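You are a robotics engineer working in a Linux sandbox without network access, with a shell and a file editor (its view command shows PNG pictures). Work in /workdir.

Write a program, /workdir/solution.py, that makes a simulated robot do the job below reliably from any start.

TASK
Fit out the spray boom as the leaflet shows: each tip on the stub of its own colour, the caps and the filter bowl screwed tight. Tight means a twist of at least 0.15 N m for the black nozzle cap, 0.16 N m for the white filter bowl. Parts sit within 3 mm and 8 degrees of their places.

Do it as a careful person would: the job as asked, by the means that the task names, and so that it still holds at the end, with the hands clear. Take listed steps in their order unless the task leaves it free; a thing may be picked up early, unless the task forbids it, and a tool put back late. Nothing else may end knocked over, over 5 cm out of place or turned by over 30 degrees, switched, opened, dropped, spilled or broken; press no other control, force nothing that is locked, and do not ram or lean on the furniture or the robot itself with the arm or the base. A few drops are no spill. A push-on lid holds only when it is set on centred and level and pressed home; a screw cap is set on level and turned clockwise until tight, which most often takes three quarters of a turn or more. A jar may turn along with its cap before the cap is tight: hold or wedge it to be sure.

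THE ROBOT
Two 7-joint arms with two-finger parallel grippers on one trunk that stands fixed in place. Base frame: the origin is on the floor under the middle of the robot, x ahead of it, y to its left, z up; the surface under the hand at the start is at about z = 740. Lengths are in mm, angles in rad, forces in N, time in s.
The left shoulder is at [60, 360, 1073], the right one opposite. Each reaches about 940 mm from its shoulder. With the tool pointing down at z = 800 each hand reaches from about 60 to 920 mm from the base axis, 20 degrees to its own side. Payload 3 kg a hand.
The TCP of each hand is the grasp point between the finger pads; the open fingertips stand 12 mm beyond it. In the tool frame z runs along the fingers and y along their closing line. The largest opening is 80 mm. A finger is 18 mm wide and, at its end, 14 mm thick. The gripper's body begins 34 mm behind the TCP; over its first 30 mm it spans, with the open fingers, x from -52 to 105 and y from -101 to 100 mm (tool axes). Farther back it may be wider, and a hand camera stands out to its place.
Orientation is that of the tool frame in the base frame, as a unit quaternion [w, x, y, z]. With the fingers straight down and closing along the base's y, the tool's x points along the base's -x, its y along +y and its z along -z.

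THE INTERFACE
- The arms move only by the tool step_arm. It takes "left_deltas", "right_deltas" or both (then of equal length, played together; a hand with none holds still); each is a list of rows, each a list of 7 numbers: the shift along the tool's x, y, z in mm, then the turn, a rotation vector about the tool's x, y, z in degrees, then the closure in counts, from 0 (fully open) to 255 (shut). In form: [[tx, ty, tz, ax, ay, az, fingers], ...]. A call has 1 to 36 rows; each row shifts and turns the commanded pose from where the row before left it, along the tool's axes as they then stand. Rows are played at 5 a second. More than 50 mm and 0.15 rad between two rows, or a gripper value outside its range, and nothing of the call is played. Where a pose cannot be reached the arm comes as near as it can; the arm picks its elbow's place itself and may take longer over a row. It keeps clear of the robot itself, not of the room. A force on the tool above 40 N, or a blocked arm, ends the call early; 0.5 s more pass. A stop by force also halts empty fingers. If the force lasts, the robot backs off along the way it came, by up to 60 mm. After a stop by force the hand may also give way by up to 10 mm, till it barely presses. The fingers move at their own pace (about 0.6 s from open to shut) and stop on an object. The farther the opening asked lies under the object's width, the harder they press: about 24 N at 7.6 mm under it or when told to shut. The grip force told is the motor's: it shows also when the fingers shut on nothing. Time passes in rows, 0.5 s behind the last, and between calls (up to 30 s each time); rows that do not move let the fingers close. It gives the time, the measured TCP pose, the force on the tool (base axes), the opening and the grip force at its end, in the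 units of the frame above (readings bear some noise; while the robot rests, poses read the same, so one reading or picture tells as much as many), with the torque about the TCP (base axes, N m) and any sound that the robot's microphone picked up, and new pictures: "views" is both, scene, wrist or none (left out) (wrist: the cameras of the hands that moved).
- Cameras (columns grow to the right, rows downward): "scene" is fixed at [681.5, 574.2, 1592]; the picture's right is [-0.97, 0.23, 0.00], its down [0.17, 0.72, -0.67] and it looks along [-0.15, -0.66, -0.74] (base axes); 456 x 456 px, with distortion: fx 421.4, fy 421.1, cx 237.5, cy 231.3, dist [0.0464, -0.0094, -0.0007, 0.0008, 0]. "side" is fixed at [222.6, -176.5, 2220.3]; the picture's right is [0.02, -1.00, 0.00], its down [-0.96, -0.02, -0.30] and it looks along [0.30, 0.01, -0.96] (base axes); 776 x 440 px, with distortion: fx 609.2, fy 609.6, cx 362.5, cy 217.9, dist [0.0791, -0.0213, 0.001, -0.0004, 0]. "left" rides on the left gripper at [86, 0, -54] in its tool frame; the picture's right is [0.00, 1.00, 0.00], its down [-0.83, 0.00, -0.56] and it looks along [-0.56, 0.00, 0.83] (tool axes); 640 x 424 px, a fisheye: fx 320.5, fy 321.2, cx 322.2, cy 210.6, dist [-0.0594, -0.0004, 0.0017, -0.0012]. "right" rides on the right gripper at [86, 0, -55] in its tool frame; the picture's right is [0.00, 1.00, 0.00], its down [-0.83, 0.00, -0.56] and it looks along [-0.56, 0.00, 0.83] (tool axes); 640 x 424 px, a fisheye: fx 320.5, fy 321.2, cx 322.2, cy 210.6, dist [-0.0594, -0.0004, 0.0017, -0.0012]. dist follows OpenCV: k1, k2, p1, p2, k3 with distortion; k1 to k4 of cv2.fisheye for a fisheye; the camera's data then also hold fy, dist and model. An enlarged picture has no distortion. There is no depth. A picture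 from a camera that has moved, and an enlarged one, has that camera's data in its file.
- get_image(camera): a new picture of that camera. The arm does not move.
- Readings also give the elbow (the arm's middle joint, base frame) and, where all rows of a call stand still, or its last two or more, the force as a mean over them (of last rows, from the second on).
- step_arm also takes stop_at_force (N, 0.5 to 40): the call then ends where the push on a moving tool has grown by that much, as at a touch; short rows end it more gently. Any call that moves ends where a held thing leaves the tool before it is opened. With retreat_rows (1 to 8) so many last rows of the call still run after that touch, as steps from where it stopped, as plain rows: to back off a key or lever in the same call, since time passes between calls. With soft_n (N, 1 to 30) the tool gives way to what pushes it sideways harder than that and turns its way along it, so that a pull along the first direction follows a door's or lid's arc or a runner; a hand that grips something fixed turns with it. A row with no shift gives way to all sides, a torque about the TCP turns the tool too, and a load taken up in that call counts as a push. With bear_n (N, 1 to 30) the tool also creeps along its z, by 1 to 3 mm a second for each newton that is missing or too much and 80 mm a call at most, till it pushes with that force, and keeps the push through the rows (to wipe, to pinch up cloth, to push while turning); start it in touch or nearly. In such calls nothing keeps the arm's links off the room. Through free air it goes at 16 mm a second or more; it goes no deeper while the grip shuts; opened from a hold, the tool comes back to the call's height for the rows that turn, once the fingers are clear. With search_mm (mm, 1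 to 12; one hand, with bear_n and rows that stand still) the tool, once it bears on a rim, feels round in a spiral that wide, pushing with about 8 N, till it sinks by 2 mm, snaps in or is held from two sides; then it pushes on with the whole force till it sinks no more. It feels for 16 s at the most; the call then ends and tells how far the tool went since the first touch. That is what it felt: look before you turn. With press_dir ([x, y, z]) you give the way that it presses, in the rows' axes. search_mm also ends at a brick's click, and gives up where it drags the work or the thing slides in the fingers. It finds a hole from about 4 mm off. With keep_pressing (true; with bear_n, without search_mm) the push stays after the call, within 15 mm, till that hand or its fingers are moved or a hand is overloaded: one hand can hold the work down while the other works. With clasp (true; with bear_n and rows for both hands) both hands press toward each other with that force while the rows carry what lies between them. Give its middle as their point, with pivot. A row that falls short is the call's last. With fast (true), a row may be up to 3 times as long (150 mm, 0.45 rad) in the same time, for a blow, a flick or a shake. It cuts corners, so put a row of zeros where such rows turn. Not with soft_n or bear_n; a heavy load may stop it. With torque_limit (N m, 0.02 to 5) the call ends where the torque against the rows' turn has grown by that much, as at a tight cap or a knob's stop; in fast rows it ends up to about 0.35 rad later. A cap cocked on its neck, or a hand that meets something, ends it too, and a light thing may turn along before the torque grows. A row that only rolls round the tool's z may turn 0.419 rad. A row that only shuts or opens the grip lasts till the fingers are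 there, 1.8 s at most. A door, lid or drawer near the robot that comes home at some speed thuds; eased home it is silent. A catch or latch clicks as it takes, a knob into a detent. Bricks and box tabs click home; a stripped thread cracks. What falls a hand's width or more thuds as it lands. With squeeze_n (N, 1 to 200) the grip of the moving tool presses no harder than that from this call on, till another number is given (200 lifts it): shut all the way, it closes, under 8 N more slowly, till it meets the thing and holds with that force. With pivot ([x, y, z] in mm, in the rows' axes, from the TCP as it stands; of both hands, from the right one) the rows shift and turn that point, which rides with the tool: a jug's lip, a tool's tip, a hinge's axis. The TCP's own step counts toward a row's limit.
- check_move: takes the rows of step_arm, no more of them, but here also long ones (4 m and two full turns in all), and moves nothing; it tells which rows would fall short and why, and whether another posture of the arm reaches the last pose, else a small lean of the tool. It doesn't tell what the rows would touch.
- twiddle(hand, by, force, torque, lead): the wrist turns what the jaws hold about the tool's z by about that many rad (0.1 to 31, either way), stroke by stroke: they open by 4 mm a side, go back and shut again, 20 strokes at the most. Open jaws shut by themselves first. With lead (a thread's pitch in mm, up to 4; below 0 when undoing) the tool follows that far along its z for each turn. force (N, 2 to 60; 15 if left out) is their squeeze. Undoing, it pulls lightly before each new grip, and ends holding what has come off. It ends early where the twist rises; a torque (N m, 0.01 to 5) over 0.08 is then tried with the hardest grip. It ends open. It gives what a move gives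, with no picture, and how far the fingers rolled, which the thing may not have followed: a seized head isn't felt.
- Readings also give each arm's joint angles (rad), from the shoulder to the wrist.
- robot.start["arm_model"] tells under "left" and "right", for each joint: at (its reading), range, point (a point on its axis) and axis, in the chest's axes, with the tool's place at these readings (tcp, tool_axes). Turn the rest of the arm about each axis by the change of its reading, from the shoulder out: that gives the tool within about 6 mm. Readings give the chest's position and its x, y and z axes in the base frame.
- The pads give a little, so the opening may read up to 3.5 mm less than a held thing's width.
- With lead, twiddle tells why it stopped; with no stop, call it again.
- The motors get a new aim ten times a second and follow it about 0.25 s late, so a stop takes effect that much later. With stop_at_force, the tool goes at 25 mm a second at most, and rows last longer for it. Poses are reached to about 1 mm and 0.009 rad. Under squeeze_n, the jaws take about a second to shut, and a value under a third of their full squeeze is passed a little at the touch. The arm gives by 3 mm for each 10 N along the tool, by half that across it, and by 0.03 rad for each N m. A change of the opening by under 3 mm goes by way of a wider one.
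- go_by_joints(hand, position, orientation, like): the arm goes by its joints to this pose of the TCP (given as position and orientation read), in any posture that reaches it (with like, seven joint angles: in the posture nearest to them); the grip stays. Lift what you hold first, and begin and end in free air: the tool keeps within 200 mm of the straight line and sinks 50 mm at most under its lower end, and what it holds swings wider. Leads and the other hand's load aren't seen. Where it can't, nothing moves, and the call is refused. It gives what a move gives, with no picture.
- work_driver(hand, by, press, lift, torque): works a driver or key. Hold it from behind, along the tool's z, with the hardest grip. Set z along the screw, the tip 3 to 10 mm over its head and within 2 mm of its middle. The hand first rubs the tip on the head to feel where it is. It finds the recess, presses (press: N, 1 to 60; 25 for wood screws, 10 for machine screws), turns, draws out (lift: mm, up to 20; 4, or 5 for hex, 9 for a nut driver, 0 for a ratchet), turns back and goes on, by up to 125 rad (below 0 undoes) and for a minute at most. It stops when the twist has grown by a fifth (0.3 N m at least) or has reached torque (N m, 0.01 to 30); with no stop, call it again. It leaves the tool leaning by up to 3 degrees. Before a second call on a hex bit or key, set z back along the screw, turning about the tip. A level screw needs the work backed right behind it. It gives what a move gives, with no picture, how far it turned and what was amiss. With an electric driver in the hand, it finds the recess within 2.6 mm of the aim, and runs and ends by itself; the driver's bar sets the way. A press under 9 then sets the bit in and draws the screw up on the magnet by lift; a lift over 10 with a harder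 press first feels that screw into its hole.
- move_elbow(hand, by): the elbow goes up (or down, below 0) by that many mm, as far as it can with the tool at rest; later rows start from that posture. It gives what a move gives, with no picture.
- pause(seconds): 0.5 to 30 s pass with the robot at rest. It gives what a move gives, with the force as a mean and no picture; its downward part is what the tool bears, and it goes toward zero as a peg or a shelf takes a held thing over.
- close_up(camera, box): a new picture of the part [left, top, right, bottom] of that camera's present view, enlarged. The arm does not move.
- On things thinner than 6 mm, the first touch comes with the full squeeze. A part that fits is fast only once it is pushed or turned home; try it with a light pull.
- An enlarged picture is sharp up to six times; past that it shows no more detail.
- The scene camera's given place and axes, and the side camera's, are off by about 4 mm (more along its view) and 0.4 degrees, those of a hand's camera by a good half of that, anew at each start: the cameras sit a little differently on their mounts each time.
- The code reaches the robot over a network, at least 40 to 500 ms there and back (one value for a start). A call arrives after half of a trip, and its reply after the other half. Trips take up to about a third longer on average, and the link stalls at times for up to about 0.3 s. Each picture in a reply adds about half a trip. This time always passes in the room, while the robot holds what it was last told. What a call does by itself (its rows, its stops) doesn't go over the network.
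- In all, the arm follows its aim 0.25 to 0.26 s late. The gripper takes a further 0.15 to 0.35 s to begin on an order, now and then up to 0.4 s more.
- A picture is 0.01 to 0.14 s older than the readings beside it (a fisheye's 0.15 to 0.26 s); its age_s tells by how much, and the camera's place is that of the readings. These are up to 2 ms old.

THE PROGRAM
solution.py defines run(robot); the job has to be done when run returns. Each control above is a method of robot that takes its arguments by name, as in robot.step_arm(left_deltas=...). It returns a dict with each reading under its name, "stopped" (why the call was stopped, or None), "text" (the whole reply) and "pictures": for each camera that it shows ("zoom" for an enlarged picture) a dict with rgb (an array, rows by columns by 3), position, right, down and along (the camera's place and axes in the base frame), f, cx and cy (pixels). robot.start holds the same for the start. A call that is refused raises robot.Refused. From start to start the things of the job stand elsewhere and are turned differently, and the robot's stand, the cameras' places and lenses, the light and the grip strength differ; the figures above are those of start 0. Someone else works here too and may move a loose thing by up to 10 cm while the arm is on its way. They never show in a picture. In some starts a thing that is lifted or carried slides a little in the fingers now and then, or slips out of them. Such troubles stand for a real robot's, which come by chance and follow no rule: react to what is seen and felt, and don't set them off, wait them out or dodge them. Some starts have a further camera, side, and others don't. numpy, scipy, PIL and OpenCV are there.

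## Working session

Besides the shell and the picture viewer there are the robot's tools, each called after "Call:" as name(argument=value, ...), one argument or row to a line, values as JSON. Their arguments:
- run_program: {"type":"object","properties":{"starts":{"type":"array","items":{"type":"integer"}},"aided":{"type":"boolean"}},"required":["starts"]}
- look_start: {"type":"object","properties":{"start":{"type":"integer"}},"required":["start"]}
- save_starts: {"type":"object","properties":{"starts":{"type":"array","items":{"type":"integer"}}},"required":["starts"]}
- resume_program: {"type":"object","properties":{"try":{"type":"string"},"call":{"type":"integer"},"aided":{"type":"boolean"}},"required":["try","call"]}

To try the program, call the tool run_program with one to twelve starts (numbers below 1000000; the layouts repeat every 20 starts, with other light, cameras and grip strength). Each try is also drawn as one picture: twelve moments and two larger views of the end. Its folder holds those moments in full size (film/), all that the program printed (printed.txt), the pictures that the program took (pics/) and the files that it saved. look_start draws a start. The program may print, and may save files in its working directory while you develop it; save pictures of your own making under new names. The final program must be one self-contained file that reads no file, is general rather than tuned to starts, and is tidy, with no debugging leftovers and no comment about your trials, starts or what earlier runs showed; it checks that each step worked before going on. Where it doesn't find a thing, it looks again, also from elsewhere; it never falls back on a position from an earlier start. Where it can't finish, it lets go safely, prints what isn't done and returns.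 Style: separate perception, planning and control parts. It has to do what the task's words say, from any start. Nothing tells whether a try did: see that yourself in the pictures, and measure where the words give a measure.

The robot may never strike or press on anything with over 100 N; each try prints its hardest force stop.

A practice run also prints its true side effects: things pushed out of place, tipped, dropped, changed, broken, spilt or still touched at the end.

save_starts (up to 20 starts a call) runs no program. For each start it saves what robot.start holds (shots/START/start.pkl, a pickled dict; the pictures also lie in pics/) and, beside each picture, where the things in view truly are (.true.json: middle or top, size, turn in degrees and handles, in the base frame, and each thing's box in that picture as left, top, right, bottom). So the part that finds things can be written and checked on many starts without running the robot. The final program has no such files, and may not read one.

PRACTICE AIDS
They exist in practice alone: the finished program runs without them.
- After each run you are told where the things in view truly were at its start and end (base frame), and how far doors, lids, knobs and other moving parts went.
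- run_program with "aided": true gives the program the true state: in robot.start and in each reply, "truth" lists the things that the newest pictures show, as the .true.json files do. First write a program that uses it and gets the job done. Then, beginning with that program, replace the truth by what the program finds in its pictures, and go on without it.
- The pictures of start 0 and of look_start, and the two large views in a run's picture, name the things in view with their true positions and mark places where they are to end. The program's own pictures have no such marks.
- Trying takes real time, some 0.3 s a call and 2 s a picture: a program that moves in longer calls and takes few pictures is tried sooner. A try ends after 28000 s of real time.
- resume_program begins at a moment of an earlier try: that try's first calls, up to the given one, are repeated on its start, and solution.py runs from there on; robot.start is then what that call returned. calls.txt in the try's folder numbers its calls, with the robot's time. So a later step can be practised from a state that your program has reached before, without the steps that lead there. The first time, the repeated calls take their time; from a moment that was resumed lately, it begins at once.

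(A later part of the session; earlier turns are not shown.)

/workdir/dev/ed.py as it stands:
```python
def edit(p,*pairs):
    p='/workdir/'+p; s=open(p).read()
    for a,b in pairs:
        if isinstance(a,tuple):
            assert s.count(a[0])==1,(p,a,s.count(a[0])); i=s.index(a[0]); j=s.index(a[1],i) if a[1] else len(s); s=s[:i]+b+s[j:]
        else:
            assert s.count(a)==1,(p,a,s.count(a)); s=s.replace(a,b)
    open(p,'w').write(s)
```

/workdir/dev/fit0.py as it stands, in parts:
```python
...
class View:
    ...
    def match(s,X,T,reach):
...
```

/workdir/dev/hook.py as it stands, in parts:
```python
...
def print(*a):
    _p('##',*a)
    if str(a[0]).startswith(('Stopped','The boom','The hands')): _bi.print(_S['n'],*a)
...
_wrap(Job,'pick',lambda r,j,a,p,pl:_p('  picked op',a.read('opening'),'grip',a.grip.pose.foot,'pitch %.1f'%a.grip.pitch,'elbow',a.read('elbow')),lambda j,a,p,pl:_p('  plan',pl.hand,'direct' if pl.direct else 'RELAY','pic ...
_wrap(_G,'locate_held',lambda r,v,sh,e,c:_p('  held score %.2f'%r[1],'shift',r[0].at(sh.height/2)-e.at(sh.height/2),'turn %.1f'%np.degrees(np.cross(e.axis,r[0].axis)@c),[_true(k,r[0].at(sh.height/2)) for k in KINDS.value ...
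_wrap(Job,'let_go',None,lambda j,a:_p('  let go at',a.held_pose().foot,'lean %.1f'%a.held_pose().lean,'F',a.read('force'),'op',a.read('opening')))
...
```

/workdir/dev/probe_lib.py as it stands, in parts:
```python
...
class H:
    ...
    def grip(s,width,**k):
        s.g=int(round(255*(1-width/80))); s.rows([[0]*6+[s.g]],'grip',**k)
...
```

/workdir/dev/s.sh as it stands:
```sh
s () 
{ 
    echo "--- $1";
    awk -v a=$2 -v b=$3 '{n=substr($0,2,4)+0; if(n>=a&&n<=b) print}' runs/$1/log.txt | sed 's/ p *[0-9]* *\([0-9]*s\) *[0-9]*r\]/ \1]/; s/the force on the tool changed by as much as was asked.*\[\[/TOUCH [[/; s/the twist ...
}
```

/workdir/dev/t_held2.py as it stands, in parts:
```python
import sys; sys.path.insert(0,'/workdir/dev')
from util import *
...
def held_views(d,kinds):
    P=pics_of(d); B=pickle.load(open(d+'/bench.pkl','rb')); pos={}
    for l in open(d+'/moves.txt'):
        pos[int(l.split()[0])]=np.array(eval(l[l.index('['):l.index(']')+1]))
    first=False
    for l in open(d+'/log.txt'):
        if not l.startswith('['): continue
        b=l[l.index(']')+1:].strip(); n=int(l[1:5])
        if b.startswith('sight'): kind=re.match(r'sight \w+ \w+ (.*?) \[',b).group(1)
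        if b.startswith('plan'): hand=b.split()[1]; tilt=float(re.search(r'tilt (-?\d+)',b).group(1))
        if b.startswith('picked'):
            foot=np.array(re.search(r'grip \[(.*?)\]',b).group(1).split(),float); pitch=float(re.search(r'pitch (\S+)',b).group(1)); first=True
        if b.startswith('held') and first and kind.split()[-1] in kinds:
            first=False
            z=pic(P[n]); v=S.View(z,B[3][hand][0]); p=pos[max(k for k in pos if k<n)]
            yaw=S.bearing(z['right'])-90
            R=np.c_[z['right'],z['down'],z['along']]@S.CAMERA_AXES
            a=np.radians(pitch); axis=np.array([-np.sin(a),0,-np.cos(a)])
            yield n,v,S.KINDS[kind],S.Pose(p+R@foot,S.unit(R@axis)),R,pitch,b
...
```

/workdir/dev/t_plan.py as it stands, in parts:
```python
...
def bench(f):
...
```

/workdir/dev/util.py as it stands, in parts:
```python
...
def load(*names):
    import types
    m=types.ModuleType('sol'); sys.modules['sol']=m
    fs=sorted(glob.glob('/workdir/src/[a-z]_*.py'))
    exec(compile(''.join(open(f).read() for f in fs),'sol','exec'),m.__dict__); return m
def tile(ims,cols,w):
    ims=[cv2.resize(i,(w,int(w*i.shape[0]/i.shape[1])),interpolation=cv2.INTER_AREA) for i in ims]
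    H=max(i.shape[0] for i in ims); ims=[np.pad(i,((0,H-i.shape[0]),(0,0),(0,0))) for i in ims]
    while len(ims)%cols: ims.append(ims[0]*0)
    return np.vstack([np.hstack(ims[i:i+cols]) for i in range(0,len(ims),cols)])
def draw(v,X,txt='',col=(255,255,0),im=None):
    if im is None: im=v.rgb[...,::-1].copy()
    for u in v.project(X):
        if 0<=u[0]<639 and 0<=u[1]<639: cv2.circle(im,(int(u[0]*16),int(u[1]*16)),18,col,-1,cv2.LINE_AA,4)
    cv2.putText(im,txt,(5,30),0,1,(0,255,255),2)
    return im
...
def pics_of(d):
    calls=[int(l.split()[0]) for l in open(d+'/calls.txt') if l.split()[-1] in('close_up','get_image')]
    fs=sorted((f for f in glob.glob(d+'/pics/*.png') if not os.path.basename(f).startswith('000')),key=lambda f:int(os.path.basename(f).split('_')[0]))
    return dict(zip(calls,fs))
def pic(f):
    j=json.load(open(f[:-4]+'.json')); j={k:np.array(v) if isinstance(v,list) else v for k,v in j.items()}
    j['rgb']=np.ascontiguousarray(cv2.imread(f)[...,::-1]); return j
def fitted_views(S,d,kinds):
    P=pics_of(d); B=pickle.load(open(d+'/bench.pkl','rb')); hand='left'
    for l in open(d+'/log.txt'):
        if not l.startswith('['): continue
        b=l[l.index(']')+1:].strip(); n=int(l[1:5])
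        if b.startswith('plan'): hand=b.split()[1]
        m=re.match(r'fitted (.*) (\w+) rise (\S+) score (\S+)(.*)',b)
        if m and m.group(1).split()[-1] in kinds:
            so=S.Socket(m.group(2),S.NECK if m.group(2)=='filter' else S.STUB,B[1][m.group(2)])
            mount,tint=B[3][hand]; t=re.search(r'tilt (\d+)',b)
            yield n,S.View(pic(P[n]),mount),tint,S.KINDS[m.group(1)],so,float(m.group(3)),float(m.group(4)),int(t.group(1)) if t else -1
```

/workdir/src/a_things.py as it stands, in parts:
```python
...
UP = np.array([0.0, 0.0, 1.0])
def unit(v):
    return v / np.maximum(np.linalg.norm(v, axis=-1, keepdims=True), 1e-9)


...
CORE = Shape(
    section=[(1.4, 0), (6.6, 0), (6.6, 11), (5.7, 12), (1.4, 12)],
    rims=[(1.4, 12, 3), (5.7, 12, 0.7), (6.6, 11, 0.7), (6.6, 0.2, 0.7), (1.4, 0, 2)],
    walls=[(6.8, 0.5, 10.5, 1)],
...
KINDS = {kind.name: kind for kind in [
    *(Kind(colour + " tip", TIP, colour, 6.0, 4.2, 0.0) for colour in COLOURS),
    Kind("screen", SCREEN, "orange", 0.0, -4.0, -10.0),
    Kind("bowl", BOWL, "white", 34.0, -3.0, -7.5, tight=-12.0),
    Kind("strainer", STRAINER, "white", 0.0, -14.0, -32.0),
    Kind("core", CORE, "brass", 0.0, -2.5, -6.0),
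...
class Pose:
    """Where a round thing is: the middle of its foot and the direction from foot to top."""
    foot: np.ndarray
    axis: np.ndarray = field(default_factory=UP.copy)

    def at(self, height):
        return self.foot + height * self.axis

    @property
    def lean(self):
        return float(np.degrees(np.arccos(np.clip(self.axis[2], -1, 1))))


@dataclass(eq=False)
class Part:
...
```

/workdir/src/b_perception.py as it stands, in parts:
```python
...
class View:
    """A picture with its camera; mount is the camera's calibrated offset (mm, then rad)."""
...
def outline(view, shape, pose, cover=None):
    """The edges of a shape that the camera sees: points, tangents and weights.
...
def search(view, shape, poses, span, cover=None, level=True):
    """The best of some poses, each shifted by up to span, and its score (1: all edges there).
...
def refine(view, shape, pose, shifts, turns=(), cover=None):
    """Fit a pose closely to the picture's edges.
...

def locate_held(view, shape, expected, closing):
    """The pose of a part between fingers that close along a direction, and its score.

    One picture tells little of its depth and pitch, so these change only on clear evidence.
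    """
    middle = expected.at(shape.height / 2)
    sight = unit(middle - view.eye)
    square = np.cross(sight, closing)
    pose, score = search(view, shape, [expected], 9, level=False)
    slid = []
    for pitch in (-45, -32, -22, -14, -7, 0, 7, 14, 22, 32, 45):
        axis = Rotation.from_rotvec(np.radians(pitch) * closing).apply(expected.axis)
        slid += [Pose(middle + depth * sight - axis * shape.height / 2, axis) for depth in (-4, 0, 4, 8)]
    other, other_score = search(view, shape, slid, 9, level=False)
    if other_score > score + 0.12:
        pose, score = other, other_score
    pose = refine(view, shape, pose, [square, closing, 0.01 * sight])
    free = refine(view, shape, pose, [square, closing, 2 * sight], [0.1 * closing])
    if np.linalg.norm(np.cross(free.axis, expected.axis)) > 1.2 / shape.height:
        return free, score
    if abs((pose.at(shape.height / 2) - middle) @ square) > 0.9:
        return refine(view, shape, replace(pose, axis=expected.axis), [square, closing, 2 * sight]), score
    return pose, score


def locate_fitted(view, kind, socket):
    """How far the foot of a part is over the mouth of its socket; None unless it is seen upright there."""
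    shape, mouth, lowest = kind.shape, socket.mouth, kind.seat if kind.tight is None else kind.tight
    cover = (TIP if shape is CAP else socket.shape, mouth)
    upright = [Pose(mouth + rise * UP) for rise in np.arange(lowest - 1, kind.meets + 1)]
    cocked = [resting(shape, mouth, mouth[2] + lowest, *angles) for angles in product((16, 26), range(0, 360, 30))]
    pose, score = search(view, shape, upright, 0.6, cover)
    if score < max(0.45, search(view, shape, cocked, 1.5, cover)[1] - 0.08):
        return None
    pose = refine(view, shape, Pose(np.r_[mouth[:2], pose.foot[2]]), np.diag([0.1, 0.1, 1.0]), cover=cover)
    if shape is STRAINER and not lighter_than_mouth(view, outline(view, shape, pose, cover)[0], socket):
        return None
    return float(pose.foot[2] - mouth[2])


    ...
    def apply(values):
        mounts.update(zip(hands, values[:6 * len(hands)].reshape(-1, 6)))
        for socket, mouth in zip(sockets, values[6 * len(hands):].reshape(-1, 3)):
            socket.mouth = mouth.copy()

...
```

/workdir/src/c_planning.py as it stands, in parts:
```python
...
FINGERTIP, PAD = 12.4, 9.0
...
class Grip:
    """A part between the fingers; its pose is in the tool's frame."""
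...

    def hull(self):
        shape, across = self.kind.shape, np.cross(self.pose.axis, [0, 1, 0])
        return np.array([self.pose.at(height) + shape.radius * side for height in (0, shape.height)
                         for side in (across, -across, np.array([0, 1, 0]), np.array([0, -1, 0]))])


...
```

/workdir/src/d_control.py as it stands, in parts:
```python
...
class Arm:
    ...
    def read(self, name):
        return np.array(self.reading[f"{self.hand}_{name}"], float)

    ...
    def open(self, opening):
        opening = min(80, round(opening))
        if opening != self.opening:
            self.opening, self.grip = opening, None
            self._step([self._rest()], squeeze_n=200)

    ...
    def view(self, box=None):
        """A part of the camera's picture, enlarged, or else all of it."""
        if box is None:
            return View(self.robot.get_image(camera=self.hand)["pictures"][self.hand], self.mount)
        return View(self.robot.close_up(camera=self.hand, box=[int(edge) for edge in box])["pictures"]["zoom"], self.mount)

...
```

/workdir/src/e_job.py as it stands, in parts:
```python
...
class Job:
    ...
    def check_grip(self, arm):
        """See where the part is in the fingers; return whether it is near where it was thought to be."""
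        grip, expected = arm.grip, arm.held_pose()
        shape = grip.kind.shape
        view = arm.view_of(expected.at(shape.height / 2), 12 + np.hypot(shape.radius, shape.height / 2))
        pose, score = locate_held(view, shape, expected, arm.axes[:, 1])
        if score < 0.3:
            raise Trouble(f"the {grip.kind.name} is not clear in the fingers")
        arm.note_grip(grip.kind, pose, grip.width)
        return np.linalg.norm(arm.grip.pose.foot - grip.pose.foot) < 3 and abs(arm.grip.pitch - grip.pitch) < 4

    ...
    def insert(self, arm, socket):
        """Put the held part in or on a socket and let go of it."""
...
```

View /tmp/a.png

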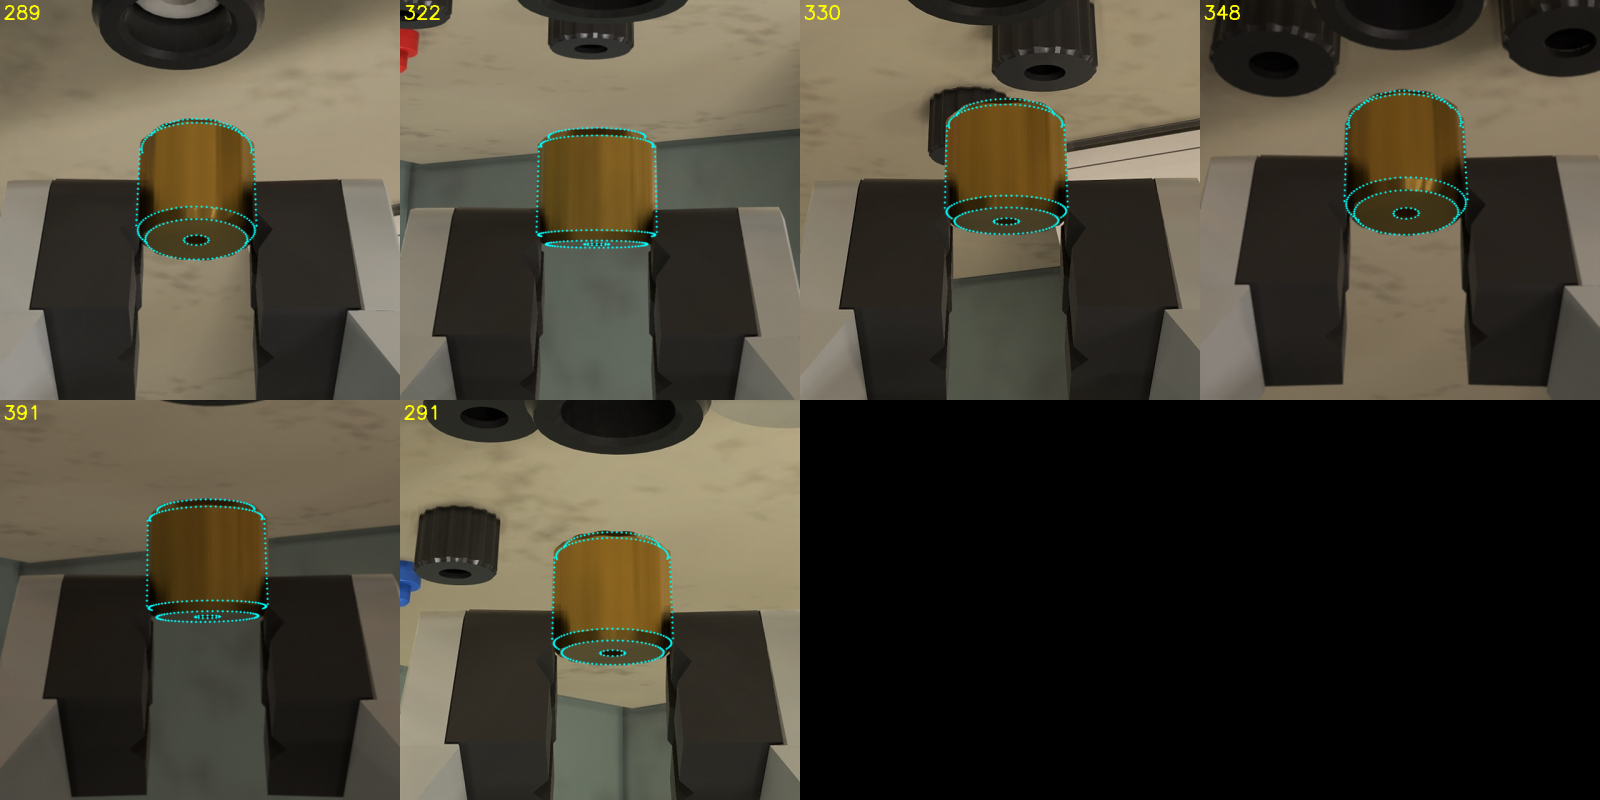

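```bash
cd /workdir && python3 - <<'E'
import re,glob,numpy as np
np.set_printoptions(precision=1,suppress=True)
tot=0
for d in sorted(glob.glob('runs/0[12][0-9]_start*')):
    try: L=open(d+'/log.txt').read().split('\n')
    except: continue
    for l in L:
        if not l.startswith('['): continue
        b=l[l.index(']')+1:].strip(); n=int(l[1:5])
        if b.startswith('sight'): kind=re.match(r'sight \w+ \w+ (.*?) \[',b).group(1)
        if b.startswith('plan'): pl=re.search(r'place .* (yaw.*)',b).group(1)+' '+b.split()[2]; k=0
        m=re.match(r'held score (\S+) shift \[(.*?)\] turn (\S+) ERR \[(.*?)\] tilt (\d+)',b)
        if m:
            tot+=1; k+=1
            s=np.array(m.group(2).split(),float); e=np.array(m.group(4).split(),float)
            if k==1 and (np.linalg.norm(s-e)>1.4 or np.linalg.norm(e)>1.6) or k>1 and np.linalg.norm(s)>1.5: print(d[5:],n,k,kind,pl,'score',m.group(1),'est',s,'true',s-e,'turn',m.group(3),'tilt',m.group(5))
print(tot)
E
. dev/s.sh; s 023_start17 178 255
```

```text
020_start10 297 2 core yaw -30 tilt -14 direct score 0.65 est [-2.1 -0.5 -0.9] true [-1.3  0.1 -1.3] turn -24.2 tilt 24
020_start13 353 2 core yaw -30 tilt -33 direct score 0.61 est [ 2.1  0.3 -3.5] true [ 1.4  0.7 -3. ] turn 18.5 tilt 20
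020_start13 382 4 core yaw -30 tilt -33 direct score 0.70 est [ 0.7  0.1 -4.5] true [-0.1 -0.1 -4.4] turn -10.6 tilt 9
020_start15 282 2 core yaw -15 tilt 0 direct score 0.70 est [ 2.1 -0.5 -3.2] true [ 0.2 -0.4 -2.1] turn 14.0 tilt 16
020_start15 313 4 core yaw -15 tilt 0 direct score 0.57 est [ 1.9 -0.6 -2. ] true [ 1.1 -0.1 -1.5] turn 33.1 tilt 36
020_start17 286 1 strainer yaw 0 tilt 50 RELAY score 0.94 est [-0.3 -0.  -2.1] true [ 0.4  1.1 -0. ] turn 2.8 tilt 3
020_start17 480 1 red tip yaw 0 tilt 0 direct score 0.56 est [-0.   0.2 -3.5] true [-0.1  0.3 -3. ] turn 0.0 tilt 0
020_start19 257 2 core yaw -15 tilt 0 direct score 0.74 est [ 0.2 -0.2 -3.9] true [ 0.3  0.1 -4.8] turn 0.0 tilt 2
020_start2 204 1 strainer yaw -15 tilt 0 direct score 0.65 est [ 2.5 -0.4 -0.9] true [ 0.3 -0.1  0.6] turn 0.0 tilt 0
020_start6 270 2 core yaw -15 tilt 0 direct score 0.67 est [ 1.5 -0.2 -3.4] true [ 0.1 -0.6 -2.6] turn 10.7 tilt 12
023_start15 405 1 yellow tip yaw -60 tilt -34 RELAY score 0.83 est [-0.1 -0.  -0.7] true [ 0.4 -0.6 -1.3] turn 0.0 tilt 101
023_start15 435 1 yellow tip yaw 100 tilt 52 RELAY score 0.73 est [ 0.2 -1.7 -1. ] true [-0.1 -1.3 -1. ] turn 0.0 tilt 40
023_start17 227 1 strainer yaw -40 tilt -40 RELAY score 0.47 est [-1.2  0.9 -8.2] true [ 0.4 -0.3 -0.1] turn 0.0 tilt 5
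023_start17 234 2 strainer yaw -40 tilt -40 RELAY score 0.51 est [ 1.8 -2.   8.8] true [ 1.4 -1.4  7.5] turn 0.0 tilt 2
023_start17 236 3 strainer yaw -40 tilt -40 RELAY score 0.51 est [ 0.2 -0.4 -8.5] true [-1.5  0.7 -0.5] turn 0.0 tilt 5
023_start2 168 1 strainer yaw 15 tilt 0 direct score 0.68 est [ 1.9  0.5 -3.2] true [-0.7 -0.3 -1.6] turn 0.0 tilt 1
023_start3 391 1 core yaw -30 tilt -33 direct score 0.64 est [ 6.6 -4.3 -1.1] true [-0.3  0.2 -0.4] turn 7.0 tilt 0
023_start5 291 1 core yaw -30 tilt -24 direct score 0.68 est [-0.1 -0.  -0.1] true [-1.1  1.  -0.4] turn 0.0 tilt 0
023_start8 175 1 strainer yaw 0 tilt 0 direct score 0.68 est [ 2.2  0.1 -0.4] true [0.2 0.4 0.6] turn 0.0 tilt 0
329
--- 023_start17
[ 178 264s]   fitted strainer red rise -32.6 score 1.00 ERR [-0.13  0.33 -0.41] tilt 2
[ 178 264s] ## Fitted: strainer on the red socket
[ 182 272s] ## The strainer is not where it was
[ 185 275s]   looked around [630.  245.2 753. ] known 18
[ 185 275s] sight False left strainer [630.  245.2 753. ] lean 0 dir 0 score 0.79  known 18
[ 189 280s] sight True left strainer [739.81 238.1  753.  ] lean 0 dir 0 score 0.75 ERR [-0.19  0.1   0.  ] tilt 0 known 18
[ 190 280s]   plan left direct pick [739.8 238.1 771.4] yaw 0 tilt 0 op 28 place [600.1  18.3 829.6] yaw -15 tilt 0
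[ 200 298s]   picked op 13.0 grip [ 0.54  0.   31.6 ] pitch 0.5 elbow [ 342.9  322.8 1229.7]
[ 202 301s]   held score 0.55 shift [0.32 0.15 0.34] turn 0.0 ERR [ 0.82 -0.46 -0.26] tilt 0
[ 206 308s]   let go at [600.22  18.72 797.84] lean 0.4 F [-0.6 -0.5 -0.3] op 13.0
[ 211 313s]   fitted strainer yellow rise -32.4 score 1.00 ERR [ 0.07  0.26 -0.45] tilt 1
[ 211 313s] ## Fitted: strainer on the yellow socket
[ 216 318s] sight True left strainer [682.29 209.3  746.45] lean 83 dir -35 score 0.57 ERR [0.29 0.3  0.45] tilt 83 known 17
[ 217 318s]   plan left RELAY pick [691.3 203.  757.3] yaw -35 tilt 38 op 28 place [ 424.3 -120.8  766.5] yaw -40 tilt -40
[ 225 336s]   picked op 12.8 grip [10.94  0.   25.54] pitch 44.9 elbow [ 371.9  266.8 1112.6]
[ 227 341s]   held score 0.47 shift [-1.18  0.88 -8.18] turn 0.0 ERR [-1.55  1.19 -8.12] tilt 5
[ 229 345s]   unwinding [ 421.4 -121.2  823.5] yaw -40 tilt -45 [ 1.54  0.74 -0.59  2.35 -0.05 -0.57  0.58]
[ 232 353s] ## unwound left [ 480.4  149.9 1000.1] yaw 0 tilt -0 [ 0.13 -0.15  0.33  2.43  0.06  0.85  0.42]
[ 234 357s]   held score 0.51 shift [ 1.78 -1.96  8.84] turn 0.0 ERR [ 0.4  -0.59  1.32] tilt 2
[ 236 360s]   held score 0.51 shift [ 0.24 -0.39 -8.52] turn 0.0 ERR [ 1.76 -1.13 -8.03] tilt 5
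[ 238 365s]    stop step_arm stopped in row 10 (left hand): TOUCH [[-0.1, 0.4, 0.5], [0.1, -1.1, 0.1]]
[ 238 365s]   let go at [ 430.57 -126.53  732.31] lean 4.3 F [-0.1  0.4  0.5] op 12.8
[ 244 371s] sight True left strainer [ 429.22 -125.97  753.  ] lean 0 dir 0 score 0.75 ERR [0.22 0.03 0.  ] tilt 0 known 18
[ 245 371s]   plan left direct pick [ 429.2 -126.   771.4] yaw -30 tilt 0 op 28 place [600.4 105.3 829.6] yaw -15 tilt 0
[ 251 383s]   picked op 12.7 grip [-0.07  0.   31.5 ] pitch 0.0 elbow [ 361.7  300.5 1187. ]
[ 253 386s]   held score 0.53 shift [ 0.13 -0.1   0.19] turn 0.0 ERR [ 0.85 -0.49 -0.21] tilt 0
```

```bash
cd /workdir && cp -r src src_bak_023 && python3 - <<'E'
import sys; sys.path.insert(0,'/workdir/dev')
from ed import edit
edit('src/b_perception.py',(('def locate_held(','def locate_fitted('),'''def locate_held(view, shape, expected, closing, hold):
    """The pose of a part that is pinched at some height between fingers closing along a direction, and its score.

    One picture tells little of its depth: a clear shift is taken as a slide up or down, and its
    pitch changes only on clear evidence.
    """
    pinch = expected.at(hold)
    sight = unit(pinch - view.eye)
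    square = np.cross(sight, closing)
    pose, score = search(view, shape, [expected], 9, level=False)
    axes = Rotation.from_rotvec(np.outer((-45, -32, -22, -14, 14, 22, 32, 45), closing), degrees=True).apply(expected.axis)
    other, other_score = search(view, shape, [Pose(pinch - hold * axis, axis) for axis in axes], 9, level=False)
    if other_score > score + 0.12:
        pose, score = other, other_score
    pose = refine(view, shape, pose, [square, closing, sight], [0.1 * closing])
    axis = pose.axis if np.linalg.norm(np.cross(pose.axis, expected.axis)) > 1.2 / shape.height else expected.axis
    middle = pinch + (shape.height / 2 - hold) * axis
    shift = (pose.at(shape.height / 2) - middle) @ square
    slide = UP / square[2] if abs(shift) > 0.9 and abs(square[2]) > 0.3 else square
    return refine(view, shape, Pose(pinch - hold * axis + shift * slide, axis), [slide, closing]), score


'''))
edit('src/a_things.py',("""    section=[(1.4, 0), (6.6, 0), (6.6, 11), (5.7, 12), (1.4, 12)],
    rims=[(1.4, 12, 3), (5.7, 12, 0.7), (6.6, 11, 0.7), (6.6, 0.2, 0.7), (1.4, 0, 2)],""","""    section=[(1.4, 0), (6.6, 0), (6.6, 11), (5.7, 12), (1.4, 12)],
    rims=[(1.4, 12, 3), (5.7, 12, 0.7), (6.6, 11, 0.7), (6.6, 0.2, 0.7), (1.4, 0, 2)],"""))
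edit('src/c_planning.py',('''    def hull(self):''','''    @property
    def hold(self):
        """How far over its foot the part is pinched."""
        return float(np.clip(((FINGERTIP - PAD) * UP - self.pose.foot) @ self.pose.axis, 3, self.kind.shape.height - 3))

    def hull(self):'''))
edit('src/e_job.py',('locate_held(view, shape, expected, arm.axes[:, 1])','locate_held(view, shape, expected, arm.axes[:, 1], grip.hold)'))
E
sed -i 's/lambda r,v,sh,e,c:_p/lambda r,v,sh,e,c,h:_p/' dev/hook.py
cat > dev/t_held3.py <<'E'
import sys; sys.path.insert(0,'/workdir/dev')
from util import *
S=load()
def held_views(d):
    P=pics_of(d); B=pickle.load(open(d+'/bench.pkl','rb')); pos={}
    for l in open(d+'/moves.txt'): pos[int(l.split()[0])]=np.array(eval(l[l.index('['):l.index(']')+1]))
    for l in open(d+'/log.txt'):
        if not l.startswith('['): continue
        b=l[l.index(']')+1:].strip(); n=int(l[1:5])
        if b.startswith('sight'): kind=re.match(r'sight \w+ \w+ (.*?) \[',b).group(1)
        if b.startswith('plan'): hand=b.split()[1]
        if b.startswith('picked'):
            foot=np.array(re.search(r'grip \[(.*?)\]',b).group(1).split(),float); pitch=float(re.search(r'pitch (\S+)',b).group(1)); acc=np.zeros(3); k=0
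        m=re.match(r'held score (\S+) shift \[(.*?)\] turn (\S+) ERR \[(.*?)\] tilt (\d+)',b)
        if m:
            z=pic(P[n]); v=S.View(z,B[3][hand][0]); p=pos[max(k for k in pos if k<n)]; k+=1
            R=np.c_[z['right'],z['down'],z['along']]@S.CAMERA_AXES
            a=np.radians(pitch); axis=np.array([-np.sin(a),0,-np.cos(a)])
            acc+=np.array(m.group(2).split(),float)@R*[1,0,1]; err=np.array(m.group(4).split(),float)@R
            yield n,k,v,S.Grip(S.KINDS[kind],S.Pose(foot,axis),0),S.Pose(p+R@foot,S.unit(R@axis)),R,acc-err,err,int(m.group(5))
E_=[]
for d in sorted(glob.glob('runs/02[03]_*')):
    if not os.path.exists(d+'/moves.txt'): continue
    for n,k,v,g,e,R,true,err,tilt in held_views(d):
        sh=g.kind.shape
        p,sc=S.locate_held(v,sh,e,R[:,1],g.hold); s=(p.at(sh.height/2)-e.at(sh.height/2))@R
        turn=np.degrees(np.cross(e.axis,p.axis)@R[:,1]); E_.append((abs(err[0]),abs((s-true)[0])))
        if abs(turn)>0.1 or np.abs(s)[[0,2]].max()>0.9 or np.abs(true)[[0,2]].max()>1.4: print(d[5:],n,k,g.kind.name,'p%.0f sc %.2f'%(g.pitch,sc),'new',s.round(1),'true',true.round(1),'turn %.0f'%turn,'tilt',tilt,'olderr',err.round(1))
print(len(E_),np.mean(E_,0),np.percentile(E_,97,axis=0))
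E
time python3 dev/t_held3.py
```

```text
023_start13 697 1 screen p8 sc 0.76 new [-0.1 -0.3 -1. ] true [-0.4  0.5 -0.5] turn 0 tilt 0 olderr [-0.1 -0.5 -0.1]
023_start15 405 1 yellow tip p135 sc 0.83 new [ 0.4 -0.1  0.6] true [0.1 0.2 1.5] turn 0 tilt 101 olderr [ 0.3 -0.2 -0.9]
023_start15 435 1 yellow tip p-92 sc 0.73 new [1.1 0.1 1.4] true [0.  0.3 1.6] turn 0 tilt 40 olderr [ 0.2 -0.3  0.4]
023_start17 227 1 strainer p45 sc 0.47 new [ 5.3 -0.1  6.2] true [-0.3  0.1  0.4] turn 0 tilt 5 olderr [ 6.8 -0.1  4.9]
023_start17 236 3 strainer p45 sc 0.51 new [ 5.4 -0.1  6.2] true [-0.1 -0.3  0.1] turn 0 tilt 5 olderr [3.7 0.3 7.4]
023_start2 168 1 strainer p-0 sc 0.54 new [-0.   0.2  1.6] true [ 0.7 -0.1  1.6] turn 0 tilt 1 olderr [-2.7  0.1  1.6]
023_start2 170 2 strainer p-0 sc 0.54 new [-0.  -0.   1.3] true [0.9 0.5 1.5] turn 0 tilt 1 olderr [-3.  -0.5  1.5]
023_start3 441 9 core p33 sc 0.50 new [-0.6 -0.2 -0.7] true [ 0.7  0.8 -1.6] turn 0 tilt 0 olderr [-7.4 -0.8  6.1]
023_start5 291 1 core p24 sc 0.70 new [ 0.1 -0.   0.1] true [ 1.5 -0.1 -0.2] turn 0 tilt 0 olderr [-1.4  0.1  0.3]
023_start8 175 1 strainer p-0 sc 0.69 new [ 0.   0.  -1.2] true [-0.2  0.3 -0.6] turn 0 tilt 0 olderr [-2.  -0.3  1. ]
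153 [0.9  0.46] [6.95 1.21]
real	0m40.474s
user	1m5.060s
sys	0m2.968s
```

```bash
cd /workdir && cat > /tmp/t.py <<'E'
exec(open('/workdir/dev/t_held3.py').read().split('E_=[]')[0])
ims=[]
for d,ns in (('runs/023_start17',(227,234,236)),('runs/023_start2',(168,)),('runs/023_start8',(175,))):
    for n,k,v,g,e,R,true,err,tilt in held_views(d):
        if n in ns:
            sh=g.kind.shape; p,sc=S.locate_held(v,sh,e,R[:,1],g.hold)
            print(n,S.search(v,sh,[e],1,level=False)[1],sc)
            im=draw(v,S.outline(v,sh,e)[0],str(n),(0,0,255)); ims.append(draw(v,S.outline(v,sh,p)[0],str(n),im=im))
cv2.imwrite('/tmp/a.png',tile(ims,3,520))
E
python3 /tmp/t.py
```

```text
227 0.45260220766067505 0.46823418140411377
234 0.44407346844673157 0.44407346844673157
236 0.4550756514072418 0.5141123533248901
168 0.49348822236061096 0.5369710922241211
175 0.6885099411010742 0.6885099411010742
```

View /tmp/a.png

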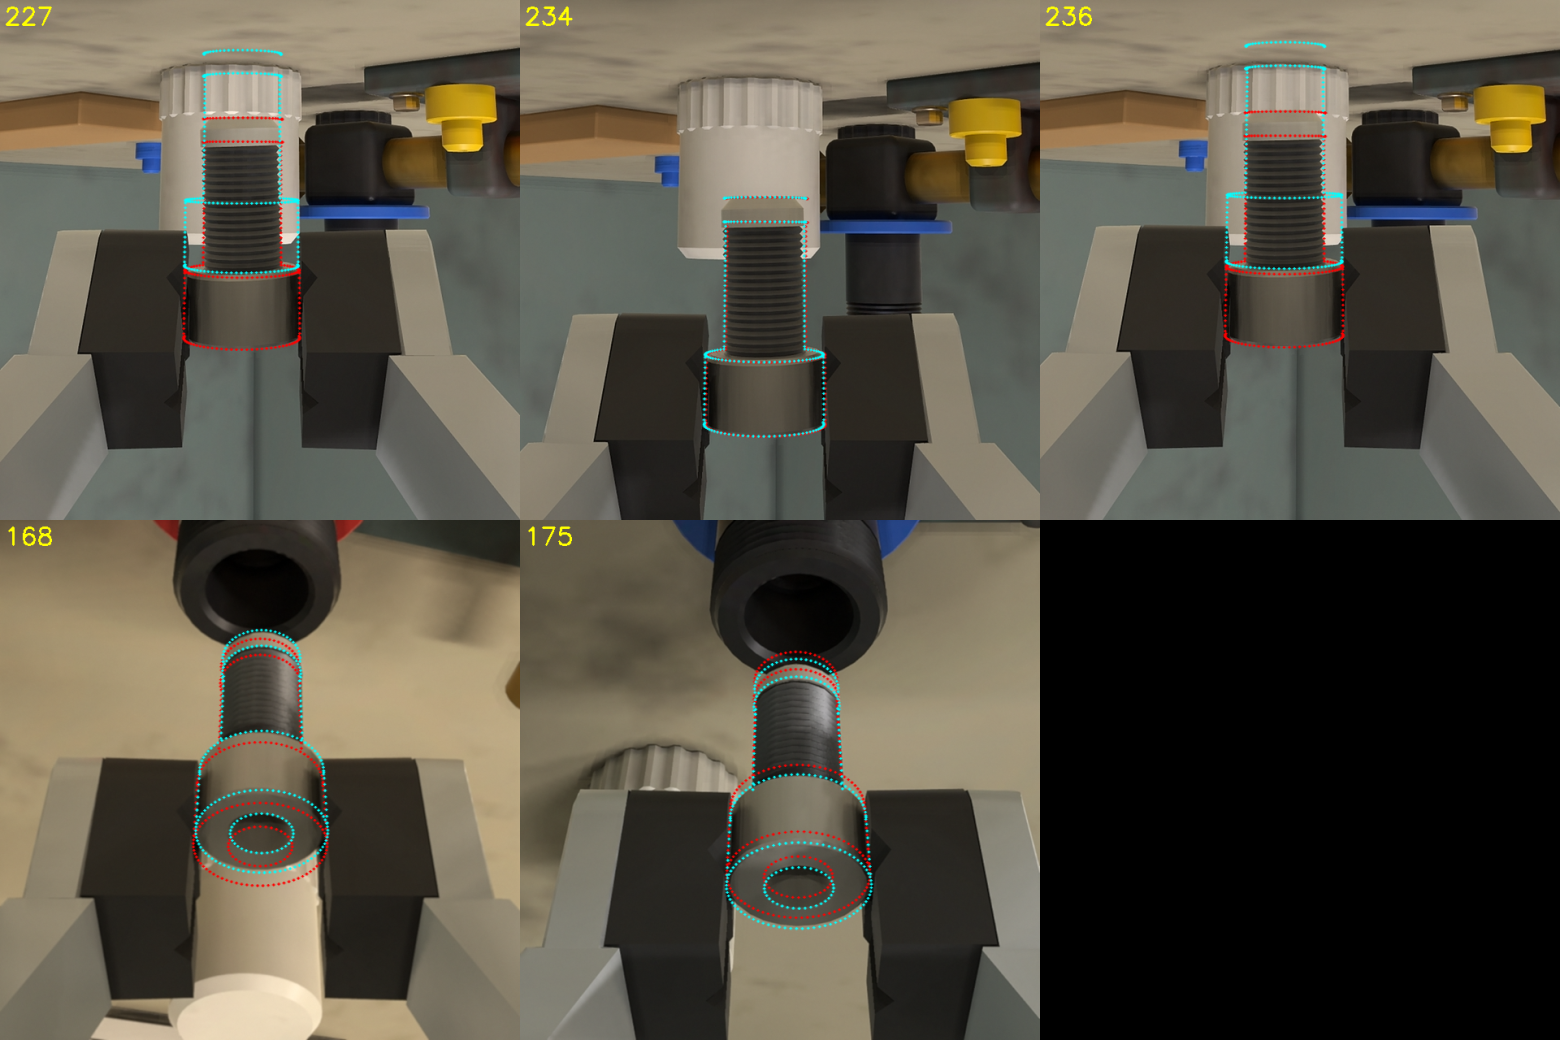

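```bash
cd /workdir && python3 - <<'E'
import sys; sys.path.insert(0,'/workdir/dev')
from ed import edit
edit('src/b_perception.py',(('''    pose, score = search(view, shape, [expected], 9, level=False)
    axes =''','''    pose = refine(view, shape, pose, [square, closing, sight], [0.1'''),'''    axes = Rotation.from_rotvec(np.outer((-45, -32, -22, -14, 14, 22, 32, 45), closing), degrees=True).apply(expected.axis)
    pose, score = search(view, shape, [expected], 2, level=False)
    for poses in ([expected], [Pose(pinch - hold * axis, axis) for axis in axes]):
        other, other_score = search(view, shape, poses, 9, level=False)
        if other_score > score + 0.12:
            pose, score = other, other_score
'''))
E
python3 dev/t_held3.py; . dev/s.sh; s 023_start3 735 760; s 023_start13 415 470 | grep -v stop; s 023_start13 535 565; s 023_start15 405 430; s 023_start5 352 420 | grep -v stop
```

```text
023_start13 697 1 screen p8 sc 0.76 new [-0.1 -0.3 -1. ] true [-0.4  0.5 -0.5] turn 0 tilt 0 olderr [-0.1 -0.5 -0.1]
023_start15 405 1 yellow tip p135 sc 0.83 new [ 0.4 -0.1  0.6] true [0.1 0.2 1.5] turn 0 tilt 101 olderr [ 0.3 -0.2 -0.9]
023_start15 435 1 yellow tip p-92 sc 0.73 new [1.1 0.1 1.4] true [0.  0.3 1.6] turn 0 tilt 40 olderr [ 0.2 -0.3  0.4]
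023_start2 168 1 strainer p-0 sc 0.54 new [-0.   0.2  1.6] true [ 0.7 -0.1  1.6] turn 0 tilt 1 olderr [-2.7  0.1  1.6]
023_start2 170 2 strainer p-0 sc 0.54 new [-0.  -0.   1.3] true [0.9 0.5 1.5] turn 0 tilt 1 olderr [-3.  -0.5  1.5]
023_start3 441 9 core p33 sc 0.50 new [-0.6 -0.2 -0.7] true [ 0.7  0.8 -1.6] turn 0 tilt 0 olderr [-7.4 -0.8  6.1]
023_start5 291 1 core p24 sc 0.70 new [ 0.1 -0.   0.1] true [ 1.5 -0.1 -0.2] turn 0 tilt 0 olderr [-1.4  0.1  0.3]
023_start8 175 1 strainer p-0 sc 0.69 new [ 0.   0.  -1.2] true [-0.2  0.3 -0.6] turn 0 tilt 0 olderr [-2.  -0.3  1. ]
153 [0.9  0.39] [6.95 1.09]
--- 023_start3
[ 736 1419s]    stop twiddle TORQUE [[-0.7, 0.4, 0.8], [-0.2, -0.2, -0.7]]
[ 737 1422s]   twist right 12 (7.575, True) [ 700.  -138.   852.2] yaw 19 tilt 0
[ 740 1424s]   fitted cap red rise -10.5 score 1.00 ERR [ 0.25  0.03 -0.43] tilt 0
[ 740 1424s] ## Fitted: cap on the red socket
[ 744 1437s] sight True right cap [767.68 -12.87 751.  ] lean 0 dir 0 score 0.75 ERR [-0.32 -0.87  0.  ] tilt 0 known 9
[ 744 1437s] ## Trouble: there is no way to take the cap
[ 744 1437s]   unwinding [757.7 -17.3 824.8] yaw 19 tilt 0 [ 0.4   1.07  0.1   1.03 -0.1   1.05  0.16]
[ 747 1450s] ## unwound right [ 479.8 -150.1 1000. ] yaw -0 tilt 0 [ 0.41 -0.14  0.06  2.43  0.01  0.85  0.46]
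[ 752 1466s] sight True right cap [768.38 -12.71 751.  ] lean 0 dir 0 score 0.77 ERR [ 0.38 -0.71  0.  ] tilt 0 known 9
[ 753 1466s]   plan right direct pick [768.4 -13.5 761.7] yaw 90 tilt -14 op 39 place [699.1 104.7 830.7] yaw 15 tilt -14
--- 023_start13
[ 417 662s] sight True right blue tip [ 751.96 -116.65  748.59] lean 121 dir 1 score 0.84 ERR [-1.04  0.35  0.59] tilt 121 known 7
[ 418 662s]   plan right RELAY pick [ 757.4 -116.5  756.2] yaw 181 tilt -14 op 33 place [ 508.4 -134.9  760.7] yaw 40 tilt 54
[ 427 688s]   picked op 18.5 grip [-11.78   0.     6.18] pitch -106.6 elbow [ 379.9 -298.3 1096.8]
[ 429 694s]   held score 0.66 shift [-0.62 -0.77  0.69] turn 0.0 ERR [-0.41 -0.17  0.19] tilt 53
[ 431 700s]   let go at [ 508.09 -134.69  747.32] lean 52.5 F [-0.9  0.4  0.8] op 18.5
[ 436 706s]   looked around [ 508.09 -134.69  747.32] known 7
[ 441 714s] sight True right blue tip [ 494.42 -146.07  748.59] lean 121 dir -140 score 0.56 ERR [-0.58 -0.07  0.59] tilt 122 known 7
[ 442 714s]   plan right RELAY pick [ 490.8 -149.1  757.3] yaw 40 tilt -33 op 33 place [ 512.1 -131.8  758.2] yaw 40 tilt 51
[ 447 725s] ## Trouble: the fingers did not get hold of the blue tip
[ 447 725s]   unwinding [ 491.  -149.   817.4] yaw 40 tilt -33 [-0.1   0.47  0.49  2.7  -0.01 -0.52 -0.41]
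[ 450 733s] ## unwound right [ 480.1 -150.8  999.8] yaw 0 tilt -0 [ 0.37 -0.14  0.09  2.43  0.02  0.85  0.45]
[ 454 737s] sight True right blue tip [ 494.19 -146.16  748.59] lean 121 dir -140 score 0.54 ERR [-0.81 -0.16  0.59] tilt 122 known 7
[ 455 737s]   plan right RELAY pick [ 490.9 -148.9  757. ] yaw 40 tilt -24 op 33 place [ 510.7 -133.   758.9] yaw 40 tilt 52
[ 464 755s]   picked op 18.3 grip [-9.67  0.    7.78] pitch -96.9 elbow [ 280.  -315.9 1310.4]
[ 466 759s]   held score 0.68 shift [-0.38  0.19 -0.01] turn 0.0 ERR [-0.23 -0.08  0.25] tilt 44
[ 468 764s]   let go at [ 509.66 -133.28  746.68] lean 44.5 F [0.5 0.2 0.3] op 18.3
--- 023_start13
[ 535 947s]   fitted cap red rise -9.0 score 1.00 ERR [-0.14  0.29  1.22] tilt 0
[ 535 947s] ## Fitted: cap on the red socket
[ 540 954s] sight True right cap [ 494.45 -479.76  751.  ] lean 0 dir 0 score 0.74 ERR [-0.55  0.24  0.  ] tilt 0 known 5
[ 541 954s]   plan right direct pick [ 494.5 -479.8  759.9] yaw 0 tilt 0 op 45 place [ 699.8 -224.7  829.1] yaw 0 tilt 0
[ 546 966s] ## Trouble: the fingers did not get hold of the cap
[ 546 966s]   unwinding [ 494.5 -479.2  814.2] yaw 0 tilt 0 [-0.16  0.26 -0.09  2.55  0.08  0.33 -0.33]
[ 549 972s] ## unwound right [ 480.3 -149.6 1000.3] yaw 0 tilt 0 [ 0.35 -0.14  0.11  2.43  0.02  0.85  0.45]
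[ 553 977s] sight True right cap [ 657.13 -547.95  751.  ] lean 0 dir 0 score 0.71 ERR [0.13 0.05 0.  ] tilt 0 known 6
[ 554 977s]   plan right direct pick [ 657.1 -547.9  759.9] yaw -45 tilt 0 op 45 place [ 699.8 -224.7  829.1] yaw 0 tilt 0
[ 559 989s]   picked op 31.9 grip [ 0.12  0.   20.2 ] pitch -0.1 elbow [ 319.7 -399.8 1266.1]
[ 561 992s]   held score 0.70 shift [ 0.   -0.22  0.  ] turn 0.0 ERR [0.43 0.14 0.11] tilt 0
[ 564 998s]    stop step_arm stopped in row 12 (right hand): TOUCH [[-0.2, 0.2, -0.2], [0.0, -0.7, 0.6]]
[ 564 998s]   let go at [ 700.15 -224.78  810.51] lean 0.2 F [ 0.  -0.7  0.6] op 31.9
--- 023_start15
[ 405 677s]   held score 0.83 shift [-0.13 -0.03 -0.72] turn 0.0 ERR [-0.51  0.59  0.57] tilt 101
[ 407 683s]    stop step_arm stopped in row 10 (left hand): TOUCH [[0.2, 0.5, 0.6], [0.0, 0.0, -0.1]]
[ 407 683s]   let go at [ 410.15 -125.37  751.11] lean 100.2 F [0.2 0.5 0.6] op 18.4
[ 412 690s]   looked around [ 410.15 -125.37  751.11] known 20
[ 416 698s] sight True left yellow tip [ 415.67 -135.21  748.59] lean 121 dir -60 score 0.90 ERR [-0.33 -0.21  0.59] tilt 122 known 22
[ 416 698s] ## Trouble: the left hand cannot take the yellow tip
[ 416 698s]   unwinding [ 410.6 -126.8  820.3] yaw -58 tilt 0 [ 1.68  0.72 -0.75  1.98  0.73  0.73 -0.54]
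[ 420 712s] ## unwound left [ 479.7  150.5 1000. ] yaw 0 tilt 0 [ 0.01 -0.16  0.45  2.43  0.1   0.85  0.39]
[ 425 721s] sight True right yellow tip [ 415.48 -135.49  748.59] lean 121 dir -60 score 0.63 ERR [-0.52 -0.49  0.59] tilt 122 known 22
[ 426 721s]   plan right RELAY pick [ 418.6 -140.9  757.2] yaw 120 tilt -29 op 33 place [389.7 135.9 760.2] yaw 100 tilt 52
--- 023_start5
[ 359 545s] ## Trouble: the fingers did not get hold of the yellow tip
[ 359 545s]   unwinding [551.2 -82.1 814.4] yaw 0 tilt 0 [ 0.4   0.48  0.1   2.16 -0.08  0.51  0.57]
[ 362 550s] ## unwound right [ 480.4 -150.2 1000.5] yaw 0 tilt -0 [ 0.35 -0.14  0.11  2.43  0.02  0.85  0.44]
[ 366 559s] sight True right red tip [ 558.88 -312.38  748.65] lean 0 dir 0 score 0.86 ERR [-0.12 -0.38  0.65] tilt 0 known 11
[ 367 559s]   plan right direct pick [ 558.4 -312.4  755.5] yaw 0 tilt -8 op 33 place [ 599.6 -188.1  830.9] yaw 0 tilt -8
[ 378 580s]   picked op 18.4 grip [ 1.66  0.   15.42] pitch 7.9 elbow [ 267.6 -332.7 1322.2]
[ 380 583s]   held score 0.60 shift [ 0.02 -0.08  0.04] turn 0.0 ERR [ 0.3   0.13 -0.11] tilt 0
[ 383 588s]   let go at [ 600.   -188.17  816.04] lean 0.1 F [-0.9  0.7  0.2] op 18.4
[ 388 592s]   fitted red tip red rise -0.3 score 1.00 ERR [ 0.06 -0.12 -0.42] tilt 0
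[ 388 592s] ## Fitted: red tip on the red socket
[ 391 608s] ## The yellow tip is not where it was
[ 394 616s]   looked around [551.04 -81.94 748.65] known 11
[ 394 616s] sight False right yellow tip [551.04 -81.94 748.65] lean 0 dir 0 score 0.87  known 11
[ 398 621s] sight True right yellow tip [471.23 -60.79 748.65] lean 0 dir 0 score 0.85 ERR [0.23 0.21 0.65] tilt 0 known 11
[ 399 621s]   plan right direct pick [471.2 -60.8 754.4] yaw 15 tilt 0 op 33 place [600.1 -31.8 829.7] yaw 15 tilt 0
[ 405 636s]   picked op 18.4 grip [ 0.4  0.  14.2] pitch -0.1 elbow [ 251.4 -259.6 1320.9]
[ 407 638s]   held score 0.68 shift [ 0.15 -0.23  0.12] turn 0.0 ERR [ 0.74 -0.24  0.57] tilt 0
[ 414 646s]   let go at [600.37 -31.88 819.82] lean 0.0 F [ 0.5  0.  -0.5] op 18.4
[ 419 651s]   fitted yellow tip yellow rise 0.1 score 1.00 ERR [ 0.07  0.2  -0.13] tilt 0
[ 419 651s] ## Fitted: yellow tip on the yellow socket
```

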